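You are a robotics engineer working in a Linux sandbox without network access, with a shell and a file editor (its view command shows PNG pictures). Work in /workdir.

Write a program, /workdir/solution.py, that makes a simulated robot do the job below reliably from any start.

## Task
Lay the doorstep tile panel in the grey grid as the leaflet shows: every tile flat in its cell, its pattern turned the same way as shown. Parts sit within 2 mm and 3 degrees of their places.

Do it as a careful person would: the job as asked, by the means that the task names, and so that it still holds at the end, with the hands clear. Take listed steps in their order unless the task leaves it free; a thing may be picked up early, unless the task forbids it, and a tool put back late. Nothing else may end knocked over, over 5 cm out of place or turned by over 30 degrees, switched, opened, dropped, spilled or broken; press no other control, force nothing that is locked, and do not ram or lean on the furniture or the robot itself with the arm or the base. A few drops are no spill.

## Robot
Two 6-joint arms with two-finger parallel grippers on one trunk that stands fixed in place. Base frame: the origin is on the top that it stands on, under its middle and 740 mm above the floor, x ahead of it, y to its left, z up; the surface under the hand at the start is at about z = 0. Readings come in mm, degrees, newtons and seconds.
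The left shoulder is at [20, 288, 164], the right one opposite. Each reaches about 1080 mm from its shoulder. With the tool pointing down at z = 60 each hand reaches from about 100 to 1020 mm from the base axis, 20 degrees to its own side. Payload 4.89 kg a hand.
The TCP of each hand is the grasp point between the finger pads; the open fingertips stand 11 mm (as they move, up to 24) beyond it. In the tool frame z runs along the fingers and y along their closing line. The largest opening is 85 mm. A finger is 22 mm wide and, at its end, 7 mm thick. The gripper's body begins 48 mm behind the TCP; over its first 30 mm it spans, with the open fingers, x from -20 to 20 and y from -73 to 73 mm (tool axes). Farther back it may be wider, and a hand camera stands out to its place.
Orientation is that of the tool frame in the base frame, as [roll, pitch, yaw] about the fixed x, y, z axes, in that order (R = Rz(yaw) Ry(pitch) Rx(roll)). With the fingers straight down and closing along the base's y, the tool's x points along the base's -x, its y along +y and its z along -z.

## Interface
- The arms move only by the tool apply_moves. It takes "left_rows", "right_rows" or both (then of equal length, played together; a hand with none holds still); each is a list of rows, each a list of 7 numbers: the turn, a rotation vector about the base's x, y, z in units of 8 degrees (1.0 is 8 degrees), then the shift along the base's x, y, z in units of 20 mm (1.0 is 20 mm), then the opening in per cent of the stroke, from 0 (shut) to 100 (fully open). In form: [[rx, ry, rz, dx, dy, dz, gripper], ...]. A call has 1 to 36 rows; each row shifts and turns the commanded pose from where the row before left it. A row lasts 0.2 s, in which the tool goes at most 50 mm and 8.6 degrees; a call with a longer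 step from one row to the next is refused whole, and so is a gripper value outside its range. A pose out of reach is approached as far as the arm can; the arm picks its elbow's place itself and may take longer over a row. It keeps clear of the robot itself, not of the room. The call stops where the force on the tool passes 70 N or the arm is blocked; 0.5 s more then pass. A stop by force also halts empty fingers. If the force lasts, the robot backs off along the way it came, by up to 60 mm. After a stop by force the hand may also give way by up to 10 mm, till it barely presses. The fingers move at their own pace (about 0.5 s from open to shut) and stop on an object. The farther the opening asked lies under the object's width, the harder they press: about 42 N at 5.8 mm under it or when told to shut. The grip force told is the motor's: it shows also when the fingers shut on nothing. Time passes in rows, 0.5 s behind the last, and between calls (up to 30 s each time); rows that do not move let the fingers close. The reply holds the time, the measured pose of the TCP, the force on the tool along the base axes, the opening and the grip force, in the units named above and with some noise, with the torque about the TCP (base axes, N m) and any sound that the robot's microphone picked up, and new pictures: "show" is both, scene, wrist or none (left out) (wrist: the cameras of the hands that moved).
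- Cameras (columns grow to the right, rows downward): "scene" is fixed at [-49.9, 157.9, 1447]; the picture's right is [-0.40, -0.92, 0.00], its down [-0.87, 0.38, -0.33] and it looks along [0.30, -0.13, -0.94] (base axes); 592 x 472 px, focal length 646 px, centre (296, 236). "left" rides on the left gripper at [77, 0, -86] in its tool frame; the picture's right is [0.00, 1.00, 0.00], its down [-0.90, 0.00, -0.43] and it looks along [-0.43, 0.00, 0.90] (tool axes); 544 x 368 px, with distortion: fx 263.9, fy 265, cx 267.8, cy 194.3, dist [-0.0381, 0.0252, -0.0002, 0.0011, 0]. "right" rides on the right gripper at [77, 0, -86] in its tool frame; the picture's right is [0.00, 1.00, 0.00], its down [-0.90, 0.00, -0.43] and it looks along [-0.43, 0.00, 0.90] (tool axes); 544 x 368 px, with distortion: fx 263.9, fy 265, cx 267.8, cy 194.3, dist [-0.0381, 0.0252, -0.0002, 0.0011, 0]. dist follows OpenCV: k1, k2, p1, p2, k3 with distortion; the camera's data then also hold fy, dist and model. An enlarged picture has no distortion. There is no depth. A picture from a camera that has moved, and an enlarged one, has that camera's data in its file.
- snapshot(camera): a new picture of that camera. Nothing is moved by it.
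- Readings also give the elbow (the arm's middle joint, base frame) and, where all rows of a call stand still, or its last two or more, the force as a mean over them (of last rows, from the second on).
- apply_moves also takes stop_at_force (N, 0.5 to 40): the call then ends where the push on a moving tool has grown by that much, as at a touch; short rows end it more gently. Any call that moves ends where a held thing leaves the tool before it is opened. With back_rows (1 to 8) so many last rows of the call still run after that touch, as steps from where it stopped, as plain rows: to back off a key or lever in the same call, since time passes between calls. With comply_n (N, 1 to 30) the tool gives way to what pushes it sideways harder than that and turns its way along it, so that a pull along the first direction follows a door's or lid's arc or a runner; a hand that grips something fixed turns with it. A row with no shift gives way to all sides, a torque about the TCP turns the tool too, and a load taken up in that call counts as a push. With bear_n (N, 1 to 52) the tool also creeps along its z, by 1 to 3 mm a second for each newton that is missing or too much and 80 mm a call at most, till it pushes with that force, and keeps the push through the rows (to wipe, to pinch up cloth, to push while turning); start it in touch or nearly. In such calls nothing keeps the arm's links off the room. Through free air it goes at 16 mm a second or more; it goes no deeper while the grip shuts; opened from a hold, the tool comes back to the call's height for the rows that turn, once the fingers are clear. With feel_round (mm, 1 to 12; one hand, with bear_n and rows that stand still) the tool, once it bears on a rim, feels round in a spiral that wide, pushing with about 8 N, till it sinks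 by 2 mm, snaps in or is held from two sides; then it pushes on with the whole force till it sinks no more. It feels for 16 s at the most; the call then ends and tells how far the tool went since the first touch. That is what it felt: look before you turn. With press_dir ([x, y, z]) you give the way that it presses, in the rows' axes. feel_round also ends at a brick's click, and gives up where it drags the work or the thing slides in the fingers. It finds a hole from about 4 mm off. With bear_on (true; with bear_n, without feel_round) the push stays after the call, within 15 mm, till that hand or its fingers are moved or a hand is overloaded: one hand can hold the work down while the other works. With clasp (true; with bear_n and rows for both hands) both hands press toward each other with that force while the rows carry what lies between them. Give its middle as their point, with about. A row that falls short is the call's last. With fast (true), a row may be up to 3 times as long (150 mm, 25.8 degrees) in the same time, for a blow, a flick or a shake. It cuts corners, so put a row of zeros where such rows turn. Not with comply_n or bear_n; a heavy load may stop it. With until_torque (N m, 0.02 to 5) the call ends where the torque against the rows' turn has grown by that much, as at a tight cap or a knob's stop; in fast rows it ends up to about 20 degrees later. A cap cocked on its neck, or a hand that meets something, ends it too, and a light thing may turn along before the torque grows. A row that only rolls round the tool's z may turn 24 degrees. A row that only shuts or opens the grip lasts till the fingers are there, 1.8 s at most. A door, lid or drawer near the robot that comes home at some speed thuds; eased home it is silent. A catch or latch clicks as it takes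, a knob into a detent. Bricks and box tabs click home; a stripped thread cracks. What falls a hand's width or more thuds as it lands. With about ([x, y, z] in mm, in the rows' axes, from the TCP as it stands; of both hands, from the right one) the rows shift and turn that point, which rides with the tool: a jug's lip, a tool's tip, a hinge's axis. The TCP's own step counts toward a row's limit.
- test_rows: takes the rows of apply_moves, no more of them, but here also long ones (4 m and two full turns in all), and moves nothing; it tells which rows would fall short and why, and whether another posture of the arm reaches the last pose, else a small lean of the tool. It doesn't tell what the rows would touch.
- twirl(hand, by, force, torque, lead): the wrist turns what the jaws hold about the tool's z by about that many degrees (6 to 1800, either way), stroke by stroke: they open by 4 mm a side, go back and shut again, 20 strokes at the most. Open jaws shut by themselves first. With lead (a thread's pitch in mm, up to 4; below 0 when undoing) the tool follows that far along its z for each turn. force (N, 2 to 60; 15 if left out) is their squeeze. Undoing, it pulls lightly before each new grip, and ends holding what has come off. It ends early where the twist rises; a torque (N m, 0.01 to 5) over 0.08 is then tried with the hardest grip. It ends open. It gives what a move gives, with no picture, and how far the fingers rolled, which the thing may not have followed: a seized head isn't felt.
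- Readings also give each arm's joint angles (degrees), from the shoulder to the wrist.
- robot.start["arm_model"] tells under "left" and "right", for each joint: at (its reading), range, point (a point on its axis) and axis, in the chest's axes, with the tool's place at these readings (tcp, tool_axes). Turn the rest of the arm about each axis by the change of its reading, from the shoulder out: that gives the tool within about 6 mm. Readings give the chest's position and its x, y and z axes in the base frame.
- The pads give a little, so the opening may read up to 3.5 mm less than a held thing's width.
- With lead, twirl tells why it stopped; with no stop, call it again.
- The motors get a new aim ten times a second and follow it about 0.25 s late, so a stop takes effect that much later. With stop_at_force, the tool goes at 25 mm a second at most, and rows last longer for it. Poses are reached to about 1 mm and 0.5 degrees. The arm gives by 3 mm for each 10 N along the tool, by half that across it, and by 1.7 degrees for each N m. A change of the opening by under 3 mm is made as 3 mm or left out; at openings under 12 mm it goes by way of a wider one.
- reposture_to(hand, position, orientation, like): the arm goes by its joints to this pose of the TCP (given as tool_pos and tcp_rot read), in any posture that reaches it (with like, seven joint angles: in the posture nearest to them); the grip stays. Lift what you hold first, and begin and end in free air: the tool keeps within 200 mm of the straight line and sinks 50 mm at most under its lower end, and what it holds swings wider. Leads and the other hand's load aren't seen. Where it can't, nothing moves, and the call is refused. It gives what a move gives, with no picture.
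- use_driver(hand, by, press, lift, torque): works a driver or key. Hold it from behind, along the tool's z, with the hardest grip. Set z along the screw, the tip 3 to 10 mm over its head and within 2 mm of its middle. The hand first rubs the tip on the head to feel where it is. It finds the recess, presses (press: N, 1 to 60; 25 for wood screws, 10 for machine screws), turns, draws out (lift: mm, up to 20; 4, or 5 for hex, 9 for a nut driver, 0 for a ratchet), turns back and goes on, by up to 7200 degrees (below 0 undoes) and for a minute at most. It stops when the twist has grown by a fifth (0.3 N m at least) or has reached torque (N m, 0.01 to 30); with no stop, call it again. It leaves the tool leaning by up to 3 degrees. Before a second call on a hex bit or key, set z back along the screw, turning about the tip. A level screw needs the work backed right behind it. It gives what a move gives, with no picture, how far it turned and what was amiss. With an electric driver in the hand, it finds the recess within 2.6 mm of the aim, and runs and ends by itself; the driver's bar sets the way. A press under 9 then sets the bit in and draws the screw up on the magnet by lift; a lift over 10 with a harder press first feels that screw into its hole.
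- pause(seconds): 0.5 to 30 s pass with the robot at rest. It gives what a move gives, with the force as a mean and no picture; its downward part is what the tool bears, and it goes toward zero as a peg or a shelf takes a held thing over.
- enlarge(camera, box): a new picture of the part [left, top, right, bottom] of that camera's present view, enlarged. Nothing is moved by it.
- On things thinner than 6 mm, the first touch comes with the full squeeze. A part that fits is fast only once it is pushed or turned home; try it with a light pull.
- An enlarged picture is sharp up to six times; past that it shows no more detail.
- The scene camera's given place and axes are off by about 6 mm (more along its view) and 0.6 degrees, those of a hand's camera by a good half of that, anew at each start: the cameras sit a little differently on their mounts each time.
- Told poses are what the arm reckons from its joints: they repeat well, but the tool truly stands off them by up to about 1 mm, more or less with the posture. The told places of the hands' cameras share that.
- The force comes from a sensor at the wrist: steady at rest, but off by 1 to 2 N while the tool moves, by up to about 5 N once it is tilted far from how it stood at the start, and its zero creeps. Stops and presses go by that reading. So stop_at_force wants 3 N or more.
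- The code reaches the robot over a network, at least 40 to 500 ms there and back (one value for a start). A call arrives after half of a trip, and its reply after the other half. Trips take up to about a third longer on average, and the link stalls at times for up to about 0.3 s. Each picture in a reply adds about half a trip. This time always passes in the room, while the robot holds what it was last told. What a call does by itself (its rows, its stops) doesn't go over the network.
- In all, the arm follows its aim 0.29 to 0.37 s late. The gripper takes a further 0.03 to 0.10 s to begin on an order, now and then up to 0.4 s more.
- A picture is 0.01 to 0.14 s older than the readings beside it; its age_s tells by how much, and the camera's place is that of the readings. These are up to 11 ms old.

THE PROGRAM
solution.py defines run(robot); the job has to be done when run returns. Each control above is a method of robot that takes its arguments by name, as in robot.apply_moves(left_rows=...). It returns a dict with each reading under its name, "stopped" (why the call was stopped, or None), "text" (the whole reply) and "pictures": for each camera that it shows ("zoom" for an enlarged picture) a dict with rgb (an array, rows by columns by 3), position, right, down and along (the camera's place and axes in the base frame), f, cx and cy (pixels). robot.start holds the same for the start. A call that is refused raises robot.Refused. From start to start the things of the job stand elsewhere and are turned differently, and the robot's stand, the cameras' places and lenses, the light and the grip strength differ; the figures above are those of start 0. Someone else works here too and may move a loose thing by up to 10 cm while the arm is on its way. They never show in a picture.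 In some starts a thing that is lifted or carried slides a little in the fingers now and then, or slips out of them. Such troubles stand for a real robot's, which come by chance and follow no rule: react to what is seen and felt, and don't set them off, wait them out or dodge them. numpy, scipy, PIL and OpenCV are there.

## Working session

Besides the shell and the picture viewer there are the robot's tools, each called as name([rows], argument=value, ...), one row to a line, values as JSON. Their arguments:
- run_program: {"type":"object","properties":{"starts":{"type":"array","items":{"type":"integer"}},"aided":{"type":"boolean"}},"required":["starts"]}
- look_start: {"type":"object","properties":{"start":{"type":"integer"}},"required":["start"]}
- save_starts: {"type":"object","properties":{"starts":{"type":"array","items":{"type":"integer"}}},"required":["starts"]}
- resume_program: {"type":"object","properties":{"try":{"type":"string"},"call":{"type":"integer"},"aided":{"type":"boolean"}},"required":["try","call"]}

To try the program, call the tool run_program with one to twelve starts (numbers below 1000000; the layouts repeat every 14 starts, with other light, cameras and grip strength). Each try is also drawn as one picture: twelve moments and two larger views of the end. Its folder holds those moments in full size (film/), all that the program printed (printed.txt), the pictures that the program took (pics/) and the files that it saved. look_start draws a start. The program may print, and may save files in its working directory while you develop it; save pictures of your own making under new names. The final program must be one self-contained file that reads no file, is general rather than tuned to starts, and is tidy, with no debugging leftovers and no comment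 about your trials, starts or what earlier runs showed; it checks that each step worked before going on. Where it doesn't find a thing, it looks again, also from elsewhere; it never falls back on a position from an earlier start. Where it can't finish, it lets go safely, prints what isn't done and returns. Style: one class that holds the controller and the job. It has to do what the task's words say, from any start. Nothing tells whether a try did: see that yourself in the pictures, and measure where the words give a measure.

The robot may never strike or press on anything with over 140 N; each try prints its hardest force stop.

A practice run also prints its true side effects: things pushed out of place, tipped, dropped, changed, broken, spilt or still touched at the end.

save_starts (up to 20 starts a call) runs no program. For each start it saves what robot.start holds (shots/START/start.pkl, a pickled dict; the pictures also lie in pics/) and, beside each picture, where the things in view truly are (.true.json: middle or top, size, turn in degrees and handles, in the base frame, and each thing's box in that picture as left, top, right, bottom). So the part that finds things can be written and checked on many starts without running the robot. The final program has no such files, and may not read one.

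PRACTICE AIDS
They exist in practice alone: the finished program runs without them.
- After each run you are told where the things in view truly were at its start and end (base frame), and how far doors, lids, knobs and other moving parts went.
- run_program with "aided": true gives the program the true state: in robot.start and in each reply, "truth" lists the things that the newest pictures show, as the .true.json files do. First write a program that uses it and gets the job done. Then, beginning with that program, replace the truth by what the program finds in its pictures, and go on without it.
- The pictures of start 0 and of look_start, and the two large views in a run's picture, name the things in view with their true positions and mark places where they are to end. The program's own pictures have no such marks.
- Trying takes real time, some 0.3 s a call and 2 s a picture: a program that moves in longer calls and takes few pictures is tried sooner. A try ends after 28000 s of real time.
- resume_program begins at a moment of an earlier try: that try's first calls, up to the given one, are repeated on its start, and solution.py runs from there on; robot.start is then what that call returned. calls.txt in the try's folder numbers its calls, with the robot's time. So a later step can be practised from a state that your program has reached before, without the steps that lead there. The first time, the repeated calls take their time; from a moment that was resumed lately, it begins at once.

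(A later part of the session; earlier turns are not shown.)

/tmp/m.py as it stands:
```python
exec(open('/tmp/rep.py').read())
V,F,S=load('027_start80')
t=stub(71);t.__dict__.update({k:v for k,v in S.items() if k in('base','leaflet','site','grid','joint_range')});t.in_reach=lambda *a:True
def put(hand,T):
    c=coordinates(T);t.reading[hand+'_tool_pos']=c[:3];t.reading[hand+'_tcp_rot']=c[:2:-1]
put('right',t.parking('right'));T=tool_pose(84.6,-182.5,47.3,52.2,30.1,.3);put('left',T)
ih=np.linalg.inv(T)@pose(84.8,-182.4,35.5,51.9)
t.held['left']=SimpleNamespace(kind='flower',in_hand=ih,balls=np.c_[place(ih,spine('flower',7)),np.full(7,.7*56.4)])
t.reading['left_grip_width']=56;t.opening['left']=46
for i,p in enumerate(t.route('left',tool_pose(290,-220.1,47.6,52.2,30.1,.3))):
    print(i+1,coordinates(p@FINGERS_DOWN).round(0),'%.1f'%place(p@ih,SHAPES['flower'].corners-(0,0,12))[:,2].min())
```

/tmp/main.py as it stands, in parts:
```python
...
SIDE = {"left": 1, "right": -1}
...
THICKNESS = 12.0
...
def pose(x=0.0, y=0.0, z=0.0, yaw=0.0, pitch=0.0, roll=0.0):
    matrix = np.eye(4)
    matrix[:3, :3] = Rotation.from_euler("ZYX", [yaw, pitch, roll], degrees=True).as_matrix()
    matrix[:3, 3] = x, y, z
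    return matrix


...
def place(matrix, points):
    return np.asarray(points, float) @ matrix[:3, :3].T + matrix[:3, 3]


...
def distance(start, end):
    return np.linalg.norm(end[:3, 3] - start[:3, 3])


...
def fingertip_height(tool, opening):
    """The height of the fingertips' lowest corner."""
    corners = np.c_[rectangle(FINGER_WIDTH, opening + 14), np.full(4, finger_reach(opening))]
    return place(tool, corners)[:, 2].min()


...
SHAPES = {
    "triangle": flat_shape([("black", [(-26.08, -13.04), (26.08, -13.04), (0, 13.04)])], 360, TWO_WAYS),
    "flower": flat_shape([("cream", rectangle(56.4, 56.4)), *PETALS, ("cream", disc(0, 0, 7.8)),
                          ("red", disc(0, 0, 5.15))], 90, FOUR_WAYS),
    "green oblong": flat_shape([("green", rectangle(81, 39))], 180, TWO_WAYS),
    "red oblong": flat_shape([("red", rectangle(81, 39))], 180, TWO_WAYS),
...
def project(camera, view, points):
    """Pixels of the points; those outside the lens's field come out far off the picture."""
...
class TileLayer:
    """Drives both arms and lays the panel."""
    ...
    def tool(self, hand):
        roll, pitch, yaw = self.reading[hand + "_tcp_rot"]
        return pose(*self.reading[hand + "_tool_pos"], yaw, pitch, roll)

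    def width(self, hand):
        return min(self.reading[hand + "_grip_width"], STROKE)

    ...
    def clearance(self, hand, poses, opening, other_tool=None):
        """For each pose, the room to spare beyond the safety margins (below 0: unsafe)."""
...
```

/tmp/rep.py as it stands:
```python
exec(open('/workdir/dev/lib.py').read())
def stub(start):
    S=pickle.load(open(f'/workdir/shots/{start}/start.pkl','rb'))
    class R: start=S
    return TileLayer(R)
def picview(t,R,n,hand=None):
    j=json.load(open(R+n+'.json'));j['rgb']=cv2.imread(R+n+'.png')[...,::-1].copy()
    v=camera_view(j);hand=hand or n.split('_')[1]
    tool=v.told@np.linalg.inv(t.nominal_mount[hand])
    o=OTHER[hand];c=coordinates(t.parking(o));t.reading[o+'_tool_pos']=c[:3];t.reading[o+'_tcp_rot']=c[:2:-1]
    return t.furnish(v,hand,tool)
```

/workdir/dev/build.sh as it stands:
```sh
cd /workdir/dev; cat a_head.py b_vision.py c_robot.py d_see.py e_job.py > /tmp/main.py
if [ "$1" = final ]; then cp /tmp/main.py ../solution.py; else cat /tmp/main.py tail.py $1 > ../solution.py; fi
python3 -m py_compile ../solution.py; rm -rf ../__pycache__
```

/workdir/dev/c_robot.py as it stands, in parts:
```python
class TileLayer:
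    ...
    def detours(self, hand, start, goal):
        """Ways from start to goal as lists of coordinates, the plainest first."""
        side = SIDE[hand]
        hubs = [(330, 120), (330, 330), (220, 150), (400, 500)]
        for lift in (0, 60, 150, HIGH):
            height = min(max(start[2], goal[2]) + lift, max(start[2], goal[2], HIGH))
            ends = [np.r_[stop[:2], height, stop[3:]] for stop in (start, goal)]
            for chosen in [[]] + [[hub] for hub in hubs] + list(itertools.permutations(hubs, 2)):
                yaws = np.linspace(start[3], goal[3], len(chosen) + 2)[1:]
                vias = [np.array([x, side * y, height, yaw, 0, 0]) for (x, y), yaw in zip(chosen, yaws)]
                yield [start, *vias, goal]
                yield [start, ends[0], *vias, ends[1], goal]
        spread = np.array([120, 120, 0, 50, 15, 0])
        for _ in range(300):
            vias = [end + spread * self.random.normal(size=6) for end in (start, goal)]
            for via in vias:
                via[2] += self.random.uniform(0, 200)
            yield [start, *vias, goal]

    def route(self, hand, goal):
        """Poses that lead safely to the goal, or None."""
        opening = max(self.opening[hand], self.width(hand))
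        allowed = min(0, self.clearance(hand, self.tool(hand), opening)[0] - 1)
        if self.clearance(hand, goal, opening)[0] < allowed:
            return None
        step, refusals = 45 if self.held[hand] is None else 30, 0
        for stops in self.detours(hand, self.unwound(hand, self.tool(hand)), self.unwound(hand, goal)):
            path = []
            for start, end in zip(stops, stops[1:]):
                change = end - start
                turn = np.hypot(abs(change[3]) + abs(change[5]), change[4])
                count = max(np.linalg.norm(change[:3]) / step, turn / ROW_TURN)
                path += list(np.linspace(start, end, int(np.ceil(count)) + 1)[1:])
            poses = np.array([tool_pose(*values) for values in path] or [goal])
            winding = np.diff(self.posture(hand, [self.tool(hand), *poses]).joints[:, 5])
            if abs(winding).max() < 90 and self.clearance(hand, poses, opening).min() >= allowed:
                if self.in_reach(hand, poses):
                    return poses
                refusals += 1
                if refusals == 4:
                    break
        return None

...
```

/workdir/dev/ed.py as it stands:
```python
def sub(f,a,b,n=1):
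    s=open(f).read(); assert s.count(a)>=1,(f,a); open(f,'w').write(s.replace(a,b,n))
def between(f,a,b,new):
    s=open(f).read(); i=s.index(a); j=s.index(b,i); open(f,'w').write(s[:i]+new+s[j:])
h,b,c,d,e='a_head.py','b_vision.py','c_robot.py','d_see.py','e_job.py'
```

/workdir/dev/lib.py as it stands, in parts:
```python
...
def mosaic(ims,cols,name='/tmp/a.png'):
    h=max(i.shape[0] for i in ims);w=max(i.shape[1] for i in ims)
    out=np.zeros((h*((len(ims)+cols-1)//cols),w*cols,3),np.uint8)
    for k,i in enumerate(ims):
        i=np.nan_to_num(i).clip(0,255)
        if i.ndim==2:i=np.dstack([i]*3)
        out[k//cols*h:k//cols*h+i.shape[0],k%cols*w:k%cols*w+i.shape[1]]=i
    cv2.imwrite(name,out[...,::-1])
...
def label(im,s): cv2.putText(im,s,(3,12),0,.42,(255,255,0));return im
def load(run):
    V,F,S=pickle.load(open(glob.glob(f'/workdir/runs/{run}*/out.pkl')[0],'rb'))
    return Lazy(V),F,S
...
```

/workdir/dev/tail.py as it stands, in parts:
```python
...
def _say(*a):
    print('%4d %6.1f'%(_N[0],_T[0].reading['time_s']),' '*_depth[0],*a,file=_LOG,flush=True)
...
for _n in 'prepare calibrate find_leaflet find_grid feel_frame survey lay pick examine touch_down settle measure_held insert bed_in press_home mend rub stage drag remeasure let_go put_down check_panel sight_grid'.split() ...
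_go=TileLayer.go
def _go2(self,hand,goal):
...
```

```bash
cd /workdir/dev; cat > /tmp/e.py <<'E'
exec(open('ed.py').read())
sub(c,'''        """Ways from start to goal as lists of coordinates, the plainest first."""
        side = SIDE[hand]
''','''        """Ways from start to goal as lists of coordinates, the plainest first. A load stays level."""
        side, leaning = SIDE[hand], self.held[hand] is not None
''')
sub(c,'''                yaws = np.linspace(start[3], goal[3], len(chosen) + 2)[1:]
                vias = [np.array([x, side * y, height, yaw, 0, 0]) for (x, y), yaw in zip(chosen, yaws)]
''','''                turns = np.linspace(start[3:], goal[3:], len(chosen) + 2)[1:] * (1, leaning, leaning)
                vias = [np.r_[x, side * y, height, turn] for (x, y), turn in zip(chosen, turns)]
''')
sub(c,'''    def route(self, hand, goal):''','''    def underside(self, hand, tool):
        """The height of the lowest corner of the fingertips and of the tile between them."""
        held, height = self.held[hand], fingertip_height(tool, self.width(hand))
        if held is None:
            return height
        return min(height, place(tool @ held.in_hand @ pose(z=-THICKNESS), SHAPES[held.kind].corners)[:, 2].min())

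    def route(self, hand, goal):''')
sub(c,'''        step, refusals = 45 if self.held[hand] is None else 30, 0
''','''        step, refusals = 45 if self.held[hand] is None else 30, 0
        floor = min(self.underside(hand, self.tool(hand)), self.underside(hand, goal), 3 * THICKNESS) - 1
''')
sub(c,'''            if abs(winding).max() < 90 and self.clearance(hand, poses, opening).min() >= allowed:
''','''            if abs(winding).max() < 90 and self.clearance(hand, poses, opening).min() >= allowed \\
                    and all(self.underside(hand, tool) > floor for tool in poses):
''')
sub('tail.py','''_go=TileLayer.go''','''_route=TileLayer.route
def _route2(self,hand,goal):
    r=_route(self,hand,goal)
    if r is not None:
        u=[self.underside(hand,p) for p in [self.tool(hand),*r]]
        if self.held[hand] is not None or min(u)<30:_say('ROUTE',self.held[hand] and self.held[hand].kind,len(r),'from %.0f min %.0f max %.0f to %.0f'%(u[0],min(u),max(u),u[-1]))
    return r
TileLayer.route=_route2
_go=TileLayer.go''')
E
python3 /tmp/e.py; python3 /tmp/m.py; awk 'length>115' ?_*.py; cat > /tmp/m2.py <<'E'
exec(open('/tmp/rep.py').read())
V,F,S=load('027_start80')
ims=[]
for i in (78,79,92,93,312,313):
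    v=V[i];c=project(v.camera,v,S['site'][:3,3]);k=4.2*distance(v.camera,S['site'])/v.focal[0]*.62
    ims.append(label(cv2.warpAffine(v.image,np.array([[k,0,230-k*c[0]],[0,k,200-k*c[1]]]),(460,400),flags=cv2.INTER_CUBIC).clip(0,255).astype(np.uint8),str(i)))
mosaic(ims,3)
E
python3 /tmp/m2.py
```

```text
1 [ 103. -159.   47.   52.   30.    0.] 23.5
2 [ 122. -136.   47.   52.   30.    0.] 23.5
3 [ 141. -113.   47.   52.   30.    0.] 23.6
4 [160. -89.  47.  52.  30.   0.] 23.6
5 [179. -66.  47.  52.  30.   0.] 23.6
6 [198. -43.  47.  52.  30.   0.] 23.6
7 [217. -20.  47.  52.  30.   0.] 23.7
8 [236.   4.  47.  52.  30.   0.] 23.7
9 [254.  27.  48.  52.  30.   0.] 23.7
10 [273.  50.  48.  52.  30.   0.] 23.7
11 [292.  73.  48.  52.  30.   0.] 23.8
12 [311.  97.  48.  52.  30.   0.] 23.8
13 [330. 120.  48.  52.  30.   0.] 23.8
14 [327.  92.  48.  52.  30.   0.] 23.8
15 [323.  63.  48.  52.  30.   0.] 23.8
16 [320.  35.  48.  52.  30.   0.] 23.8
17 [317.   7.  48.  52.  30.   0.] 23.8
18 [313. -22.  48.  52.  30.   0.] 23.8
19 [310. -50.  48.  52.  30.   0.] 23.8
20 [307. -78.  48.  52.  30.   0.] 23.8
21 [ 303. -107.   48.   52.   30.    0.] 23.8
22 [ 300. -135.   48.   52.   30.    0.] 23.8
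23 [ 297. -163.   48.   52.   30.    0.] 23.8
24 [ 293. -192.   48.   52.   30.    0.] 23.8
25 [ 290. -220.   48.   52.   30.    0.] 23.8
```

View /tmp/a.png

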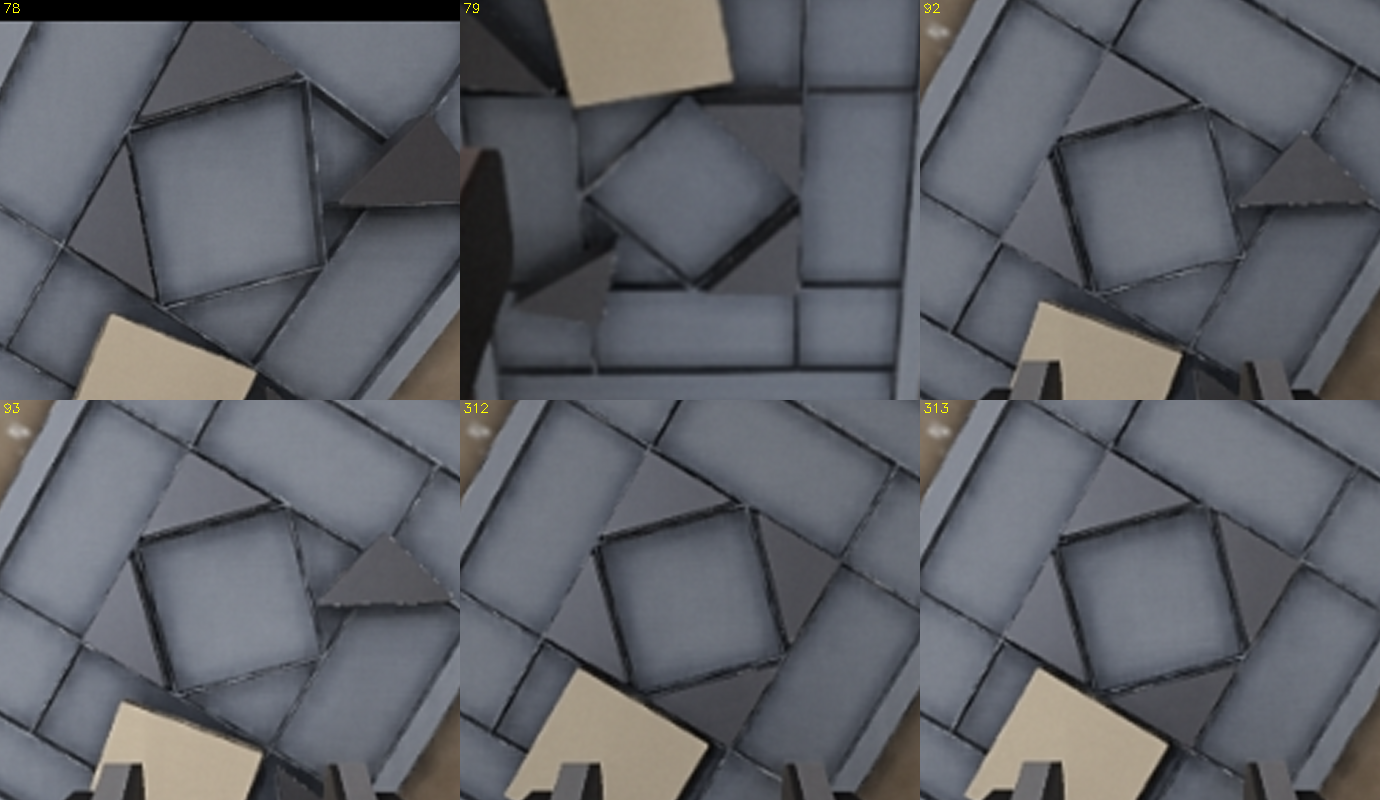

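```bash
cd /workdir/dev; sh build.sh; mkdir -p keep/b; cp ?_*.py keep/b/
```

```text
(no output)
```

run_program(starts=[92,93,94,95,96,97,98,99,100,101,102,108])

```text
start 92: the program ran to its end; ended at 1103 s after 704 calls; force stops 0; side effects: none; picture: runs/028_start92/film.png
truly, at the start (base frame, mm): flower tile middle [444.0, -179.0, 6.0], turned 149.0 degrees; black triangle tile middle [167.0, 228.0, 6.0], turned 88.0 degrees; black triangle tile middle [468.0, 88.0, 6.0], turned 92.0 degrees; black triangle tile middle [193.0, 4.0, 6.0], turned 90.0 degrees; red oblong tile middle [117.0, 93.0, 6.0], turned 158.0 degrees; green oblong tile middle [233.0, -145.0, 6.0], turned -150.0 degrees; red oblong tile middle [273.0, -263.0, 6.0], turned 41.0 degrees; green oblong tile middle [330.0, 258.0, 6.0], turned 115.0 degrees; blue fan tile middle [474.0, 466.0, 6.0], turned -69.0 degrees; blue fan tile middle [172.0, 173.0, 6.0], turned -4.0 degrees; blue fan tile middle [466.0, -70.0, 6.0], turned 12.0 degrees; blue fan tile middle [444.0, 258.0, 6.0], turned -20.0 degrees; sawtooth border tile middle [354.0, -394.0, 6.0], turned 92.0 degrees; sawtooth border tile middle [255.0, 304.0, 6.0], turned 1.0 degrees; leaflet middle [637.0, 55.0, 133.0], turned -85.0 degrees
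truly, at the end (base frame, mm): flower tile middle [320.0, 40.0, 12.0], turned 135.0 degrees; black triangle tile middle [343.0, 63.0, 12.0], turned 0.0 degrees; black triangle tile middle [297.0, 63.0, 12.0], turned 90.0 degrees; black triangle tile middle [343.0, 17.0, 12.0], turned -90.0 degrees; black triangle tile middle [298.0, 17.0, 12.0], turned -180.0 degrees; red oblong tile middle [257.0, 40.0, 12.0], turned 90.0 degrees; green oblong tile middle [320.0, 103.0, 12.0], turned 180.0 degrees; red oblong tile middle [383.0, 40.0, 12.0], turned 90.0 degrees; green oblong tile middle [320.0, -23.0, 12.0], turned -180.0 degrees; blue fan tile middle [383.0, 103.0, 12.0], turned 0.0 degrees; blue fan tile middle [257.0, 103.0, 12.0], turned 90.0 degrees; blue fan tile middle [257.0, -23.0, 12.0], turned 180.0 degrees; blue fan tile middle [383.0, -23.0, 12.0], turned -90.0 degrees; sawtooth border tile middle [320.0, -58.0, 12.0], turned -90.0 degrees; sawtooth border tile middle [320.0, 138.0, 12.0], turned 90.0 degrees

start 93: the program ran to its end; ended at 1225 s after 820 calls; force stops 0; side effects: none; picture: runs/028_start93/film.png
truly, at the start (base frame, mm): flower tile middle [414.0, -208.0, 6.0], turned -43.0 degrees; black triangle tile middle [206.0, 225.0, 6.0], turned -165.0 degrees; black triangle tile middle [243.0, -352.0, 6.0], turned -101.0 degrees; green oblong tile middle [-6.0, -245.0, 6.0], turned -86.0 degrees; red oblong tile middle [220.0, -207.0, 6.0], turned -170.0 degrees; green oblong tile middle [348.0, 338.0, 6.0], turned 180.0 degrees; blue fan tile middle [396.0, 200.0, 6.0], turned -118.0 degrees; blue fan tile middle [552.0, 292.0, 6.0], turned 12.0 degrees; blue fan tile middle [426.0, 19.0, 6.0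], turned -80.0 degrees; sawtooth border tile middle [383.0, -383.0, 6.0], turned -13.0 degrees; sawtooth border tile middle [315.0, 487.0, 6.0], turned 13.0 degrees; leaflet middle [588.0, 13.0, 133.0], turned -91.0 degrees
truly, at the end (base frame, mm): flower tile middle [270.0, 40.0, 12.0], turned -46.0 degrees; black triangle tile middle [248.0, 63.0, 12.0], turned 90.0 degrees; black triangle tile middle [292.0, 17.0, 12.0], turned -90.0 degrees; black triangle tile middle [248.0, 17.0, 12.0], turned -180.0 degrees; black triangle tile middle [293.0, 63.0, 12.0], turned 0.0 degrees; red oblong tile middle [333.0, 40.0, 12.0], turned -90.0 degrees; green oblong tile middle [270.0, 103.0, 12.0], turned 0.0 degrees; red oblong tile middle [207.0, 40.0, 12.0], turned -90.0 degrees; green oblong tile middle [270.0, -23.0, 12.0], turned -180.0 degrees; blue fan tile middle [207.0, 103.0, 12.0], turned 91.0 degrees; blue fan tile middle [333.0, -23.0, 12.0], turned -90.0 degrees; blue fan tile middle [333.0, 103.0, 12.0], turned 0.0 degrees; blue fan tile middle [207.0, -23.0, 12.0], turned 180.0 degrees; sawtooth border tile middle [270.0, -58.0, 12.0], turned -90.0 degrees; sawtooth border tile middle [270.0, 138.0, 12.0], turned 90.0 degrees
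Lost hold of a tile (triangle).
Lost hold of a tile (green oblong).
Lost hold of a tile (red oblong).
Lost hold of a tile (red oblong).
Lost hold of a tile (sawtooth).

start 94: the program ran to its end; ended at 1034 s after 700 calls; force stops 0; side effects: none; picture: runs/028_start94/film.png
truly, at the start (base frame, mm): flower tile middle [84.0, -182.0, 6.0], turned -128.0 degrees; black triangle tile middle [230.0, -179.0, 6.0], turned 10.0 degrees; black triangle tile middle [244.0, 201.0, 6.0], turned 56.0 degrees; black triangle tile middle [320.0, -404.0, 6.0], turned -9.0 degrees; red oblong tile middle [220.0, 401.0, 6.0], turned -19.0 degrees; green oblong tile middle [105.0, -76.0, 6.0], turned -47.0 degrees; red oblong tile middle [425.0, -288.0, 6.0], turned -53.0 degrees; green oblong tile middle [428.0, 209.0, 6.0], turned -141.0 degrees; blue fan tile middle [477.0, -17.0, 6.0], turned -138.0 degrees; blue fan tile middle [451.0, 325.0, 6.0], turned 3.0 degrees; blue fan tile middle [542.0, -253.0, 6.0], turned -16.0 degrees; blue fan tile middle [328.0, 326.0, 6.0], turned -108.0 degrees; sawtooth border tile middle [409.0, -470.0, 6.0], turned 82.0 degrees; sawtooth border tile middle [191.0, 320.0, 6.0], turned 102.0 degrees; leaflet middle [640.0, 36.0, 133.0], turned -92.0 degrees
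truly, at the end (base frame, mm): flower tile middle [320.0, -10.0, 12.0], turned -45.0 degrees; black triangle tile middle [298.0, -33.0, 12.0], turned -179.0 degrees; black triangle tile middle [297.0, 13.0, 12.0], turned 90.0 degrees; black triangle tile middle [343.0, 12.0, 12.0], turned 0.0 degrees; black triangle tile middle [343.0, -32.0, 12.0], turned -90.0 degrees; red oblong tile middle [383.0, -10.0, 12.0], turned -90.0 degrees; green oblong tile middle [320.0, 53.0, 12.0], turned 0.0 degrees; red oblong tile middle [257.0, -10.0, 12.0], turned -90.0 degrees; green oblong tile middle [320.0, -73.0, 12.0], turned -180.0 degrees; blue fan tile middle [257.0, 53.0, 12.0], turned 90.0 degrees; blue fan tile middle [383.0, -73.0, 12.0], turned -90.0 degrees; blue fan tile middle [383.0, 53.0, 12.0], turned 1.0 degrees; blue fan tile middle [257.0, -73.0, 12.0], turned 180.0 degrees; sawtooth border tile middle [320.0, -108.0, 12.0], turned -90.0 degrees; sawtooth border tile middle [320.0, 88.0, 12.0], turned 90.0 degrees

start 95: the program ran to its end; ended at 1297 s after 737 calls; force stops 0; side effects: none; picture: runs/028_start95/film.png
truly, at the start (base frame, mm): flower tile middle [465.0, -97.0, 6.0], turned -177.0 degrees; black triangle tile middle [136.0, -19.0, 6.0], turned -110.0 degrees; black triangle tile middle [481.0, 267.0, 6.0], turned 11.0 degrees; black triangle tile middle [283.0, -266.0, 6.0], turned -31.0 degrees; black triangle tile middle [480.0, 79.0, 6.0], turned 145.0 degrees; red oblong tile middle [523.0, 421.0, 6.0], turned -14.0 degrees; green oblong tile middle [262.0, -191.0, 6.0], turned -23.0 degrees; red oblong tile middle [155.0, -227.0, 6.0], turned -95.0 degrees; green oblong tile middle [247.0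, 224.0, 6.0], turned 174.0 degrees; blue fan tile middle [116.0, 73.0, 6.0], turned -98.0 degrees; blue fan tile middle [117.0, 211.0, 6.0], turned -94.0 degrees; blue fan tile middle [300.0, -384.0, 6.0], turned -16.0 degrees; blue fan tile middle [392.0, 217.0, 6.0], turned -142.0 degrees; sawtooth border tile middle [461.0, -321.0, 6.0], turned -70.0 degrees; sawtooth border tile middle [241.0, 406.0, 6.0], turned -69.0 degrees; leaflet middle [645.0, -11.0, 133.0], turned -91.0 degrees
truly, at the end (base frame, mm): flower tile middle [320.0, 40.0, 12.0], turned -135.0 degrees; black triangle tile middle [297.0, 18.0, 12.0], turned 179.0 degrees; black triangle tile middle [297.0, 63.0, 12.0], turned 90.0 degrees; black triangle tile middle [343.0, 63.0, 12.0], turned 0.0 degrees; black triangle tile middle [343.0, 17.0, 12.0], turned -89.0 degrees; red oblong tile middle [257.0, 40.0, 12.0], turned -90.0 degrees; green oblong tile middle [320.0, -23.0, 12.0], turned 0.0 degrees; red oblong tile middle [383.0, 40.0, 12.0], turned -90.0 degrees; green oblong tile middle [320.0, 103.0, 12.0], turned -180.0 degrees; blue fan tile middle [257.0, -23.0, 12.0], turned 180.0 degrees; blue fan tile middle [383.0, -23.0, 12.0], turned -90.0 degrees; blue fan tile middle [383.0, 103.0, 12.0], turned 0.0 degrees; blue fan tile middle [257.0, 103.0, 12.0], turned 90.0 degrees; sawtooth border tile middle [320.0, -58.0, 12.0], turned -90.0 degrees; sawtooth border tile middle [320.0, 138.0, 12.0], turned 90.0 degrees
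Lost hold of a tile (red oblong).
Lost hold of a tile (fan).
Lost hold of a tile (fan).

start 96: the program ran to its end; ended at 1283 s after 784 calls; force stops 0; side effects: none; picture: runs/028_start96/film.png
truly, at the start (base frame, mm): flower tile middle [438.0, 45.0, 6.0], turned -93.0 degrees; black triangle tile middle [258.0, 286.0, 6.0], turned 57.0 degrees; black triangle tile middle [251.0, 209.0, 6.0], turned 57.0 degrees; black triangle tile middle [424.0, -194.0, 6.0], turned -177.0 degrees; red oblong tile middle [-13.0, 147.0, 6.0], turned 134.0 degrees; green oblong tile middle [432.0, -283.0, 6.0], turned -102.0 degrees; red oblong tile middle [186.0, -380.0, 6.0], turned -37.0 degrees; blue fan tile middle [423.0, 157.0, 6.0], turned -50.0 degrees; blue fan tile middle [386.0, 392.0, 6.0], turned -31.0 degrees; blue fan tile middle [408.0, -124.0, 6.0], turned -40.0 degrees; sawtooth border tile middle [270.0, -238.0, 6.0], turned -36.0 degrees; sawtooth border tile middle [267.0, 412.0, 6.0], turned -140.0 degrees; leaflet middle [593.0, 51.0, 133.0], turned -87.0 degrees
truly, at the end (base frame, mm): flower tile middle [270.0, 40.0, 12.0], turned -135.0 degrees; black triangle tile middle [293.0, 63.0, 12.0], turned 0.0 degrees; black triangle tile middle [293.0, 17.0, 12.0], turned -90.0 degrees; black triangle tile middle [247.0, 63.0, 12.0], turned 90.0 degrees; black triangle tile middle [247.0, 17.0, 12.0], turned -179.0 degrees; red oblong tile middle [207.0, 40.0, 12.0], turned 90.0 degrees; green oblong tile middle [270.0, 102.0, 12.0], turned 180.0 degrees; red oblong tile middle [333.0, 40.0, 12.0], turned -90.0 degrees; green oblong tile middle [270.0, -23.0, 12.0], turned -180.0 degrees; blue fan tile middle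 [207.0, 103.0, 12.0], turned 90.0 degrees; blue fan tile middle [333.0, -23.0, 12.0], turned -90.0 degrees; blue fan tile middle [207.0, -23.0, 12.0], turned 180.0 degrees; blue fan tile middle [333.0, 103.0, 12.0], turned 0.0 degrees; sawtooth border tile middle [270.0, -58.0, 12.0], turned -90.0 degrees; sawtooth border tile middle [270.0, 138.0, 12.0], turned 90.0 degrees
Lost hold of a tile (triangle).

start 97: the program ran to its end; ended at 1217 s after 813 calls; force stops 0; side effects: none; picture: runs/028_start97/film.png
truly, at the start (base frame, mm): flower tile middle [479.0, -54.0, 6.0], turned 160.0 degrees; black triangle tile middle [45.0, 144.0, 6.0], turned -160.0 degrees; black triangle tile middle [221.0, 242.0, 6.0], turned 149.0 degrees; black triangle tile middle [303.0, -150.0, 6.0], turned -160.0 degrees; red oblong tile middle [291.0, 312.0, 6.0], turned -6.0 degrees; green oblong tile middle [577.0, -269.0, 6.0], turned 80.0 degrees; blue fan tile middle [253.0, 563.0, 6.0], turned -74.0 degrees; blue fan tile middle [546.0, 395.0, 6.0], turned -115.0 degrees; blue fan tile middle [111.0, -124.0, 6.0], turned 164.0 degrees; blue fan tile middle [338.0, 488.0, 6.0], turned -148.0 degrees; sawtooth border tile middle [198.0, -356.0, 6.0], turned 160.0 degrees; sawtooth border tile middle [256.0, 410.0, 6.0], turned -107.0 degrees; leaflet middle [634.0, 55.0, 133.0], turned -90.0 degrees
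truly, at the end (base frame, mm): flower tile middle [320.0, 90.0, 12.0], turned 135.0 degrees; black triangle tile middle [343.0, 68.0, 12.0], turned -89.0 degrees; black triangle tile middle [343.0, 112.0, 12.0], turned 0.0 degrees; black triangle tile middle [298.0, 67.0, 12.0], turned 180.0 degrees; black triangle tile middle [297.0, 112.0, 12.0], turned 90.0 degrees; red oblong tile middle [383.0, 90.0, 12.0], turned -90.0 degrees; green oblong tile middle [320.0, 153.0, 12.0], turned 0.0 degrees; red oblong tile middle [257.0, 90.0, 12.0], turned -90.0 degrees; green oblong tile middle [320.0, 27.0, 12.0], turned 179.0 degrees; blue fan tile middle [383.0, 153.0, 12.0], turned -1.0 degrees; blue fan tile middle [384.0, 27.0, 12.0], turned -90.0 degrees; blue fan tile middle [257.0, 153.0, 12.0], turned 90.0 degrees; blue fan tile middle [257.0, 27.0, 12.0], turned -180.0 degrees; sawtooth border tile middle [320.0, 188.0, 12.0], turned 90.0 degrees; sawtooth border tile middle [320.0, -8.0, 12.0], turned -90.0 degrees
Lost hold of a tile (triangle).
Lost hold of a tile (green oblong).

start 98: the program ran to its end; ended at 1873 s after 1198 calls; force stops 0; side effects: none; picture: runs/028_start98/film.png
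truly, at the start (base frame, mm): flower tile middle [448.0, -173.0, 6.0], turned 124.0 degrees; black triangle tile middle [254.0, 168.0, 6.0], turned 3.0 degrees; black triangle tile middle [137.0, -128.0, 6.0], turned 13.0 degrees; red oblong tile middle [179.0, -23.0, 6.0], turned 51.0 degrees; green oblong tile middle [253.0, -217.0, 6.0], turned -29.0 degrees; red oblong tile middle [390.0, -399.0, 6.0], turned -19.0 degrees; blue fan tile middle [484.0, 74.0, 6.0], turned -117.0 degrees; blue fan tile middle [502.0, 360.0, 6.0], turned 3.0 degrees; blue fan tile middle [473.0, -298.0, 6.0], turned 19.0 degrees; blue fan tile middle [434.0, 224.0, 6.0], turned -170.0 degrees; sawtooth border tile middle [326.0, -317.0, 6.0], turned -91.0 degrees; sawtooth border tile middle [353.0, 225.0, 6.0], turned -14.0 degrees; leaflet middle [653.0, -28.0, 133.0], turned -90.0 degrees
truly, at the end (base frame, mm): flower tile middle [448.0, -173.0, 6.0], turned 124.0 degrees; black triangle tile middle [281.0, 143.0, 18.0], turned -50.0 degrees; black triangle tile middle [343.0, 13.0, 12.0], turned -1.0 degrees; black triangle tile middle [297.0, -33.0, 12.0], turned -180.0 degrees; black triangle tile middle [343.0, -33.0, 12.0], turned -90.0 degrees; red oblong tile middle [179.0, -23.0, 6.0], turned 51.0 degrees; green oblong tile middle [253.0, -217.0, 6.0], turned -29.0 degrees; red oblong tile middle [390.0, -399.0, 6.0], turned -19.0 degrees; green oblong tile middle [85.0, 286.0, 6.0], turned 36.0 degrees; blue fan tile middle [473.0, -298.0, 6.0], turned 19.0 degrees; blue fan tile middle [434.0, 224.0, 6.0], turned -170.0 degrees; sawtooth border tile middle [326.0, -317.0, 6.0], turned -91.0 degrees; sawtooth border tile middle [353.0, 225.0, 6.0], turned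 -14.0 degrees
Lost hold of a tile (triangle).
Lost hold of a tile (triangle).
Not laid: triangle, flower, green oblong, green oblong, red oblong, red oblong, sawtooth, sawtooth, fan, fan, fan, fan

start 99: the program ran to its end; ended at 1040 s after 693 calls; force stops 0; side effects: none; picture: runs/028_start99/film.png
truly, at the start (base frame, mm): flower tile middle [420.0, -199.0, 6.0], turned 119.0 degrees; black triangle tile middle [388.0, 170.0, 6.0], turned 119.0 degrees; black triangle tile middle [136.0, 67.0, 6.0], turned 36.0 degrees; black triangle tile middle [496.0, -285.0, 6.0], turned -179.0 degrees; red oblong tile middle [219.0, 366.0, 6.0], turned 121.0 degrees; green oblong tile middle [294.0, -216.0, 6.0], turned -91.0 degrees; red oblong tile middle [365.0, -477.0, 6.0], turned 92.0 degrees; green oblong tile middle [291.0, 188.0, 6.0], turned 59.0 degrees; blue fan tile middle [468.0, 78.0, 6.0], turned -59.0 degrees; blue fan tile middle [482.0, 249.0, 6.0], turned 131.0 degrees; blue fan tile middle [484.0, -16.0, 6.0], turned 11.0 degrees; sawtooth border tile middle [292.0, -355.0, 6.0], turned -89.0 degrees; sawtooth border tile middle [137.0, 202.0, 6.0], turned -137.0 degrees; leaflet middle [628.0, -68.0, 133.0], turned -90.0 degrees
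truly, at the end (base frame, mm): flower tile middle [320.0, -9.0, 12.0], turned 135.0 degrees; black triangle tile middle [343.0, 13.0, 12.0], turned 0.0 degrees; black triangle tile middle [342.0, -33.0, 12.0], turned -90.0 degrees; black triangle tile middle [298.0, -33.0, 12.0], turned -180.0 degrees; black triangle tile middle [297.0, 13.0, 12.0], turned 91.0 degrees; red oblong tile middle [383.0, -10.0, 12.0], turned 90.0 degrees; green oblong tile middle [320.0, -73.0, 12.0], turned 180.0 degrees; red oblong tile middle [257.0, -10.0, 12.0], turned 90.0 degrees; green oblong tile middle [320.0, 53.0, 12.0], turned 0.0 degrees; blue fan tile middle [257.0, -73.0, 12.0], turned 180.0 degrees; blue fan tile middle [383.0, 53.0, 12.0], turned -1.0 degrees; blue fan tile middle [383.0, -73.0, 12.0], turned -89.0 degrees; sawtooth border tile middle [320.0, 88.0, 12.0], turned 90.0 degrees; sawtooth border tile middle [320.0, -108.0, 12.0], turned -90.0 degrees

start 100: the program ran to its end; ended at 1064 s after 677 calls; force stops 0; side effects: none; picture: runs/028_start100/film.png
truly, at the start (base frame, mm): flower tile middle [201.0, -390.0, 6.0], turned -58.0 degrees; black triangle tile middle [153.0, -41.0, 6.0], turned -76.0 degrees; black triangle tile middle [167.0, 57.0, 6.0], turned -127.0 degrees; black triangle tile middle [422.0, -274.0, 6.0], turned 174.0 degrees; black triangle tile middle [236.0, -293.0, 6.0], turned -94.0 degrees; red oblong tile middle [326.0, 78.0, 6.0], turned 14.0 degrees; green oblong tile middle [93.0, -142.0, 6.0], turned 26.0 degrees; red oblong tile middle [510.0, -446.0, 6.0], turned -171.0 degrees; green oblong tile middle [255.0, 354.0, 6.0], turned -158.0 degrees; blue fan tile middle [467.0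, -87.0, 6.0], turned 64.0 degrees; blue fan tile middle [581.0, 185.0, 6.0], turned 165.0 degrees; blue fan tile middle [480.0, -165.0, 6.0], turned 52.0 degrees; sawtooth border tile middle [330.0, -500.0, 6.0], turned 84.0 degrees; sawtooth border tile middle [243.0, 186.0, 6.0], turned -121.0 degrees; leaflet middle [636.0, -84.0, 133.0], turned -90.0 degrees
truly, at the end (base frame, mm): flower tile middle [320.0, -110.0, 12.0], turned -45.0 degrees; black triangle tile middle [298.0, -133.0, 12.0], turned -180.0 degrees; black triangle tile middle [342.0, -87.0, 12.0], turned 0.0 degrees; black triangle tile middle [342.0, -133.0, 12.0], turned -90.0 degrees; black triangle tile middle [297.0, -87.0, 12.0], turned 89.0 degrees; red oblong tile middle [257.0, -110.0, 12.0], turned 90.0 degrees; green oblong tile middle [320.0, -173.0, 12.0], turned 0.0 degrees; red oblong tile middle [383.0, -110.0, 12.0], turned -90.0 degrees; green oblong tile middle [320.0, -47.0, 12.0], turned 180.0 degrees; blue fan tile middle [257.0, -47.0, 12.0], turned 90.0 degrees; blue fan tile middle [383.0, -173.0, 12.0], turned -89.0 degrees; blue fan tile middle [383.0, -47.0, 12.0], turned 0.0 degrees; blue fan tile middle [257.0, -173.0, 12.0], turned 180.0 degrees; sawtooth border tile middle [320.0, -208.0, 12.0], turned -90.0 degrees; sawtooth border tile middle [320.0, -12.0, 12.0], turned 90.0 degrees

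start 101: the program ran to its end; ended at 1657 s after 1048 calls; force stops 0; side effects: none; picture: runs/028_start101/film.png
truly, at the start (base frame, mm): flower tile middle [405.0, -247.0, 6.0], turned 55.0 degrees; black triangle tile middle [8.0, 241.0, 6.0], turned -54.0 degrees; red oblong tile middle [-15.0, 122.0, 6.0], turned -63.0 degrees; green oblong tile middle [289.0, -188.0, 6.0], turned -26.0 degrees; red oblong tile middle [389.0, -371.0, 6.0], turned 19.0 degrees; green oblong tile middle [194.0, 436.0, 6.0], turned 76.0 degrees; blue fan tile middle [408.0, -24.0, 6.0], turned -79.0 degrees; blue fan tile middle [415.0, 135.0, 6.0], turned 138.0 degrees; blue fan tile middle [200.0, -349.0, 6.0], turned -36.0 degrees; blue fan tile middle [461.0, 384.0, 6.0], turned 57.0 degrees; sawtooth border tile middle [142.0, -282.0, 6.0], turned 83.0 degrees; sawtooth border tile middle [369.0, 341.0, 6.0], turned -2.0 degrees; leaflet middle [570.0, 29.0, 133.0], turned -91.0 degrees
truly, at the end (base frame, mm): flower tile middle [270.0, 40.0, 12.0], turned 45.0 degrees; black triangle tile middle [247.0, 63.0, 12.0], turned 89.0 degrees; black triangle tile middle [293.0, 17.0, 12.0], turned -90.0 degrees; black triangle tile middle [247.0, 17.0, 12.0], turned -180.0 degrees; red oblong tile middle [207.0, 40.0, 12.0], turned -89.0 degrees; green oblong tile middle [270.0, -23.0, 12.0], turned 0.0 degrees; red oblong tile middle [333.0, 40.0, 12.0], turned 90.0 degrees; blue fan tile middle [408.0, -24.0, 6.0], turned -79.0 degrees; blue fan tile middle [415.0, 135.0, 6.0], turned 138.0 degrees; blue fan tile middle [200.0, -349.0, 6.0], turned -36.0 degrees; blue fan tile middle [461.0, 384.0, 6.0], turned 57.0 degrees; sawtooth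 border tile middle [259.0, -84.0, 17.0], turned 92.0 degrees; sawtooth border tile middle [270.0, -58.0, 12.0], turned -90.0 degrees
Lost hold of a tile (sawtooth).
Not laid: sawtooth, fan, fan, fan, fan

start 102: the program ran to its end; ended at 1056 s after 698 calls; force stops 0; side effects: none; picture: runs/028_start102/film.png
truly, at the start (base frame, mm): flower tile middle [267.0, -330.0, 6.0], turned -89.0 degrees; black triangle tile middle [249.0, 52.0, 6.0], turned 63.0 degrees; black triangle tile middle [109.0, 61.0, 6.0], turned -9.0 degrees; black triangle tile middle [320.0, -505.0, 6.0], turned 50.0 degrees; black triangle tile middle [463.0, -191.0, 6.0], turned -57.0 degrees; red oblong tile middle [453.0, 116.0, 6.0], turned 103.0 degrees; green oblong tile middle [163.0, -53.0, 6.0], turned 121.0 degrees; red oblong tile middle [139.0, -199.0, 6.0], turned -82.0 degrees; green oblong tile middle [295.0, 137.0, 6.0], turned -12.0 degrees; blue fan tile middle [225.0, 336.0, 6.0], turned 124.0 degrees; blue fan tile middle [373.0, 244.0, 6.0], turned -21.0 degrees; blue fan tile middle [473.0, -504.0, 6.0], turned -36.0 degrees; blue fan tile middle [470.0, 11.0, 6.0], turned -32.0 degrees; sawtooth border tile middle [234.0, -568.0, 6.0], turned -86.0 degrees; sawtooth border tile middle [172.0, 224.0, 6.0], turned -111.0 degrees; leaflet middle [626.0, -42.0, 133.0], turned -95.0 degrees
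truly, at the end (base frame, mm): flower tile middle [320.0, -110.0, 12.0], turned -46.0 degrees; black triangle tile middle [297.0, -133.0, 12.0], turned -180.0 degrees; black triangle tile middle [297.0, -87.0, 12.0], turned 89.0 degrees; black triangle tile middle [343.0, -87.0, 12.0], turned 0.0 degrees; black triangle tile middle [343.0, -133.0, 12.0], turned -90.0 degrees; red oblong tile middle [257.0, -110.0, 12.0], turned 90.0 degrees; green oblong tile middle [320.0, -47.0, 12.0], turned -180.0 degrees; red oblong tile middle [383.0, -110.0, 12.0], turned -90.0 degrees; green oblong tile middle [320.0, -173.0, 12.0], turned 0.0 degrees; blue fan tile middle [383.0, -47.0, 12.0], turned -1.0 degrees; blue fan tile middle [383.0, -173.0, 12.0], turned -91.0 degrees; blue fan tile middle [257.0, -173.0, 12.0], turned 180.0 degrees; blue fan tile middle [257.0, -47.0, 12.0], turned 90.0 degrees; sawtooth border tile middle [320.0, -208.0, 12.0], turned -90.0 degrees; sawtooth border tile middle [320.0, -12.0, 12.0], turned 90.0 degrees

start 108: the program ran to its end; ended at 1332 s after 900 calls; force stops 0; side effects: none; picture: runs/028_start108/film.png
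truly, at the start (base frame, mm): flower tile middle [84.0, -182.0, 6.0], turned -128.0 degrees; black triangle tile middle [244.0, 201.0, 6.0], turned 56.0 degrees; black triangle tile middle [368.0, -205.0, 6.0], turned -23.0 degrees; red oblong tile middle [220.0, 401.0, 6.0], turned -19.0 degrees; red oblong tile middle [425.0, -288.0, 6.0], turned -53.0 degrees; green oblong tile middle [428.0, 209.0, 6.0], turned -141.0 degrees; blue fan tile middle [477.0, -17.0, 6.0], turned -138.0 degrees; blue fan tile middle [451.0, 325.0, 6.0], turned 3.0 degrees; blue fan tile middle [542.0, -253.0, 6.0], turned -16.0 degrees; blue fan tile middle [328.0, 326.0, 6.0], turned -108.0 degrees; sawtooth border tile middle [409.0, -470.0, 6.0], turned 82.0 degrees; sawtooth border tile middle [191.0, 320.0, 6.0], turned 102.0 degrees; leaflet middle [640.0, 36.0, 133.0], turned -92.0 degrees
truly, at the end (base frame, mm): flower tile middle [320.0, -10.0, 12.0], turned -135.0 degrees; black triangle tile middle [298.0, -33.0, 12.0], turned -179.0 degrees; black triangle tile middle [297.0, 13.0, 12.0], turned 90.0 degrees; black triangle tile middle [343.0, 12.0, 12.0], turned 0.0 degrees; black triangle tile middle [342.0, -33.0, 12.0], turned -90.0 degrees; red oblong tile middle [383.0, -10.0, 12.0], turned -90.0 degrees; green oblong tile middle [320.0, 53.0, 12.0], turned 0.0 degrees; red oblong tile middle [257.0, -10.0, 12.0], turned -89.0 degrees; green oblong tile middle [320.0, -73.0, 12.0], turned 180.0 degrees; blue fan tile middle [257.0, 53.0, 12.0], turned 90.0 degrees; blue fan tile middle [383.0, 53.0, 12.0], turned 0.0 degrees; blue fan tile middle [383.0, -73.0, 12.0], turned -90.0 degrees; blue fan tile middle [257.0, -73.0, 12.0], turned -180.0 degrees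; sawtooth border tile middle [320.0, -108.0, 12.0], turned -90.0 degrees; sawtooth border tile middle [320.0, 88.0, 12.0], turned 90.0 degrees
Lost hold of a tile (flower).
Lost hold of a tile (flower).
Lost hold of a tile (green oblong).
Lost hold of a tile (green oblong).
Lost hold of a tile (green oblong).
Lost hold of a tile (red oblong).
Lost hold of a tile (sawtooth).
Lost hold of a tile (fan).
```

```bash
cd /workdir/dev; for s in 92 93 94 95 96 97 98 99 100 101 102 108; do python3 s.py 028_start$s; done; grep -h ROUTE ../runs/028*/log.txt | awk '{n++; if ($(NF-2)>45) {m++; print}} END {print n,m}' | sed -E 's/ +/ /g' | tail -30
```

```text
028_start92 tri@201:gggpspr saw@464:p0pspr check@644 m m
028_start93 tri@94:p0vpr gre@347:p!Ivpspr red@451:psp!Ivps!vpr saw@541:p!Ivvpr check@780
028_start94 check@650 m
028_start95 red@351:psp!Ir saw@421:p0vvpspr fan@477:p!Ivpspr fan@580:ps!vpr check@677 m m
028_start96 tri@210:p0vgggpspr red@452:ggpspr check@744
028_start97 tri@132:p!IrBvpspr tri@268:gpspr gre@391:p!Ivpr check@773
028_start98 tri@135:p!Iv15psp0pspr tri@347:vvvgRv15pr tri@544:v15 FAIL check@667 tri@688:v15 FAIL check@800 tri@821:v13p0v15 FAIL check@1040 tri@1061:v15 FAIL check@1175
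028_start99 gre@290:p0pr check@653
028_start100 gre@318:p0vpspr check@627 m
028_start101 tri@90:pr^ gre@325:gggpspr saw@506:ggpsp!Iv15 FAIL check@647 m saw@690:v15 FAIL check@763 m saw@806:v15 FAIL check@883 m saw@926:v15 FAIL check@1003 m
028_start102 gre@266:p0vpr check@658
028_start108 flo@213:psp!Ir^r^r^r^r^r^Bvp0vpspr gre@374:p!Ivpsp!Ivpspr gre@498:ps!vpr red@579:p!0vpspr saw@679:psp!0vpr fan@831:p!r check@860
 187 276.8 ROUTE triangle 7 from 24 min 23 max 84 to 23
234 1
```

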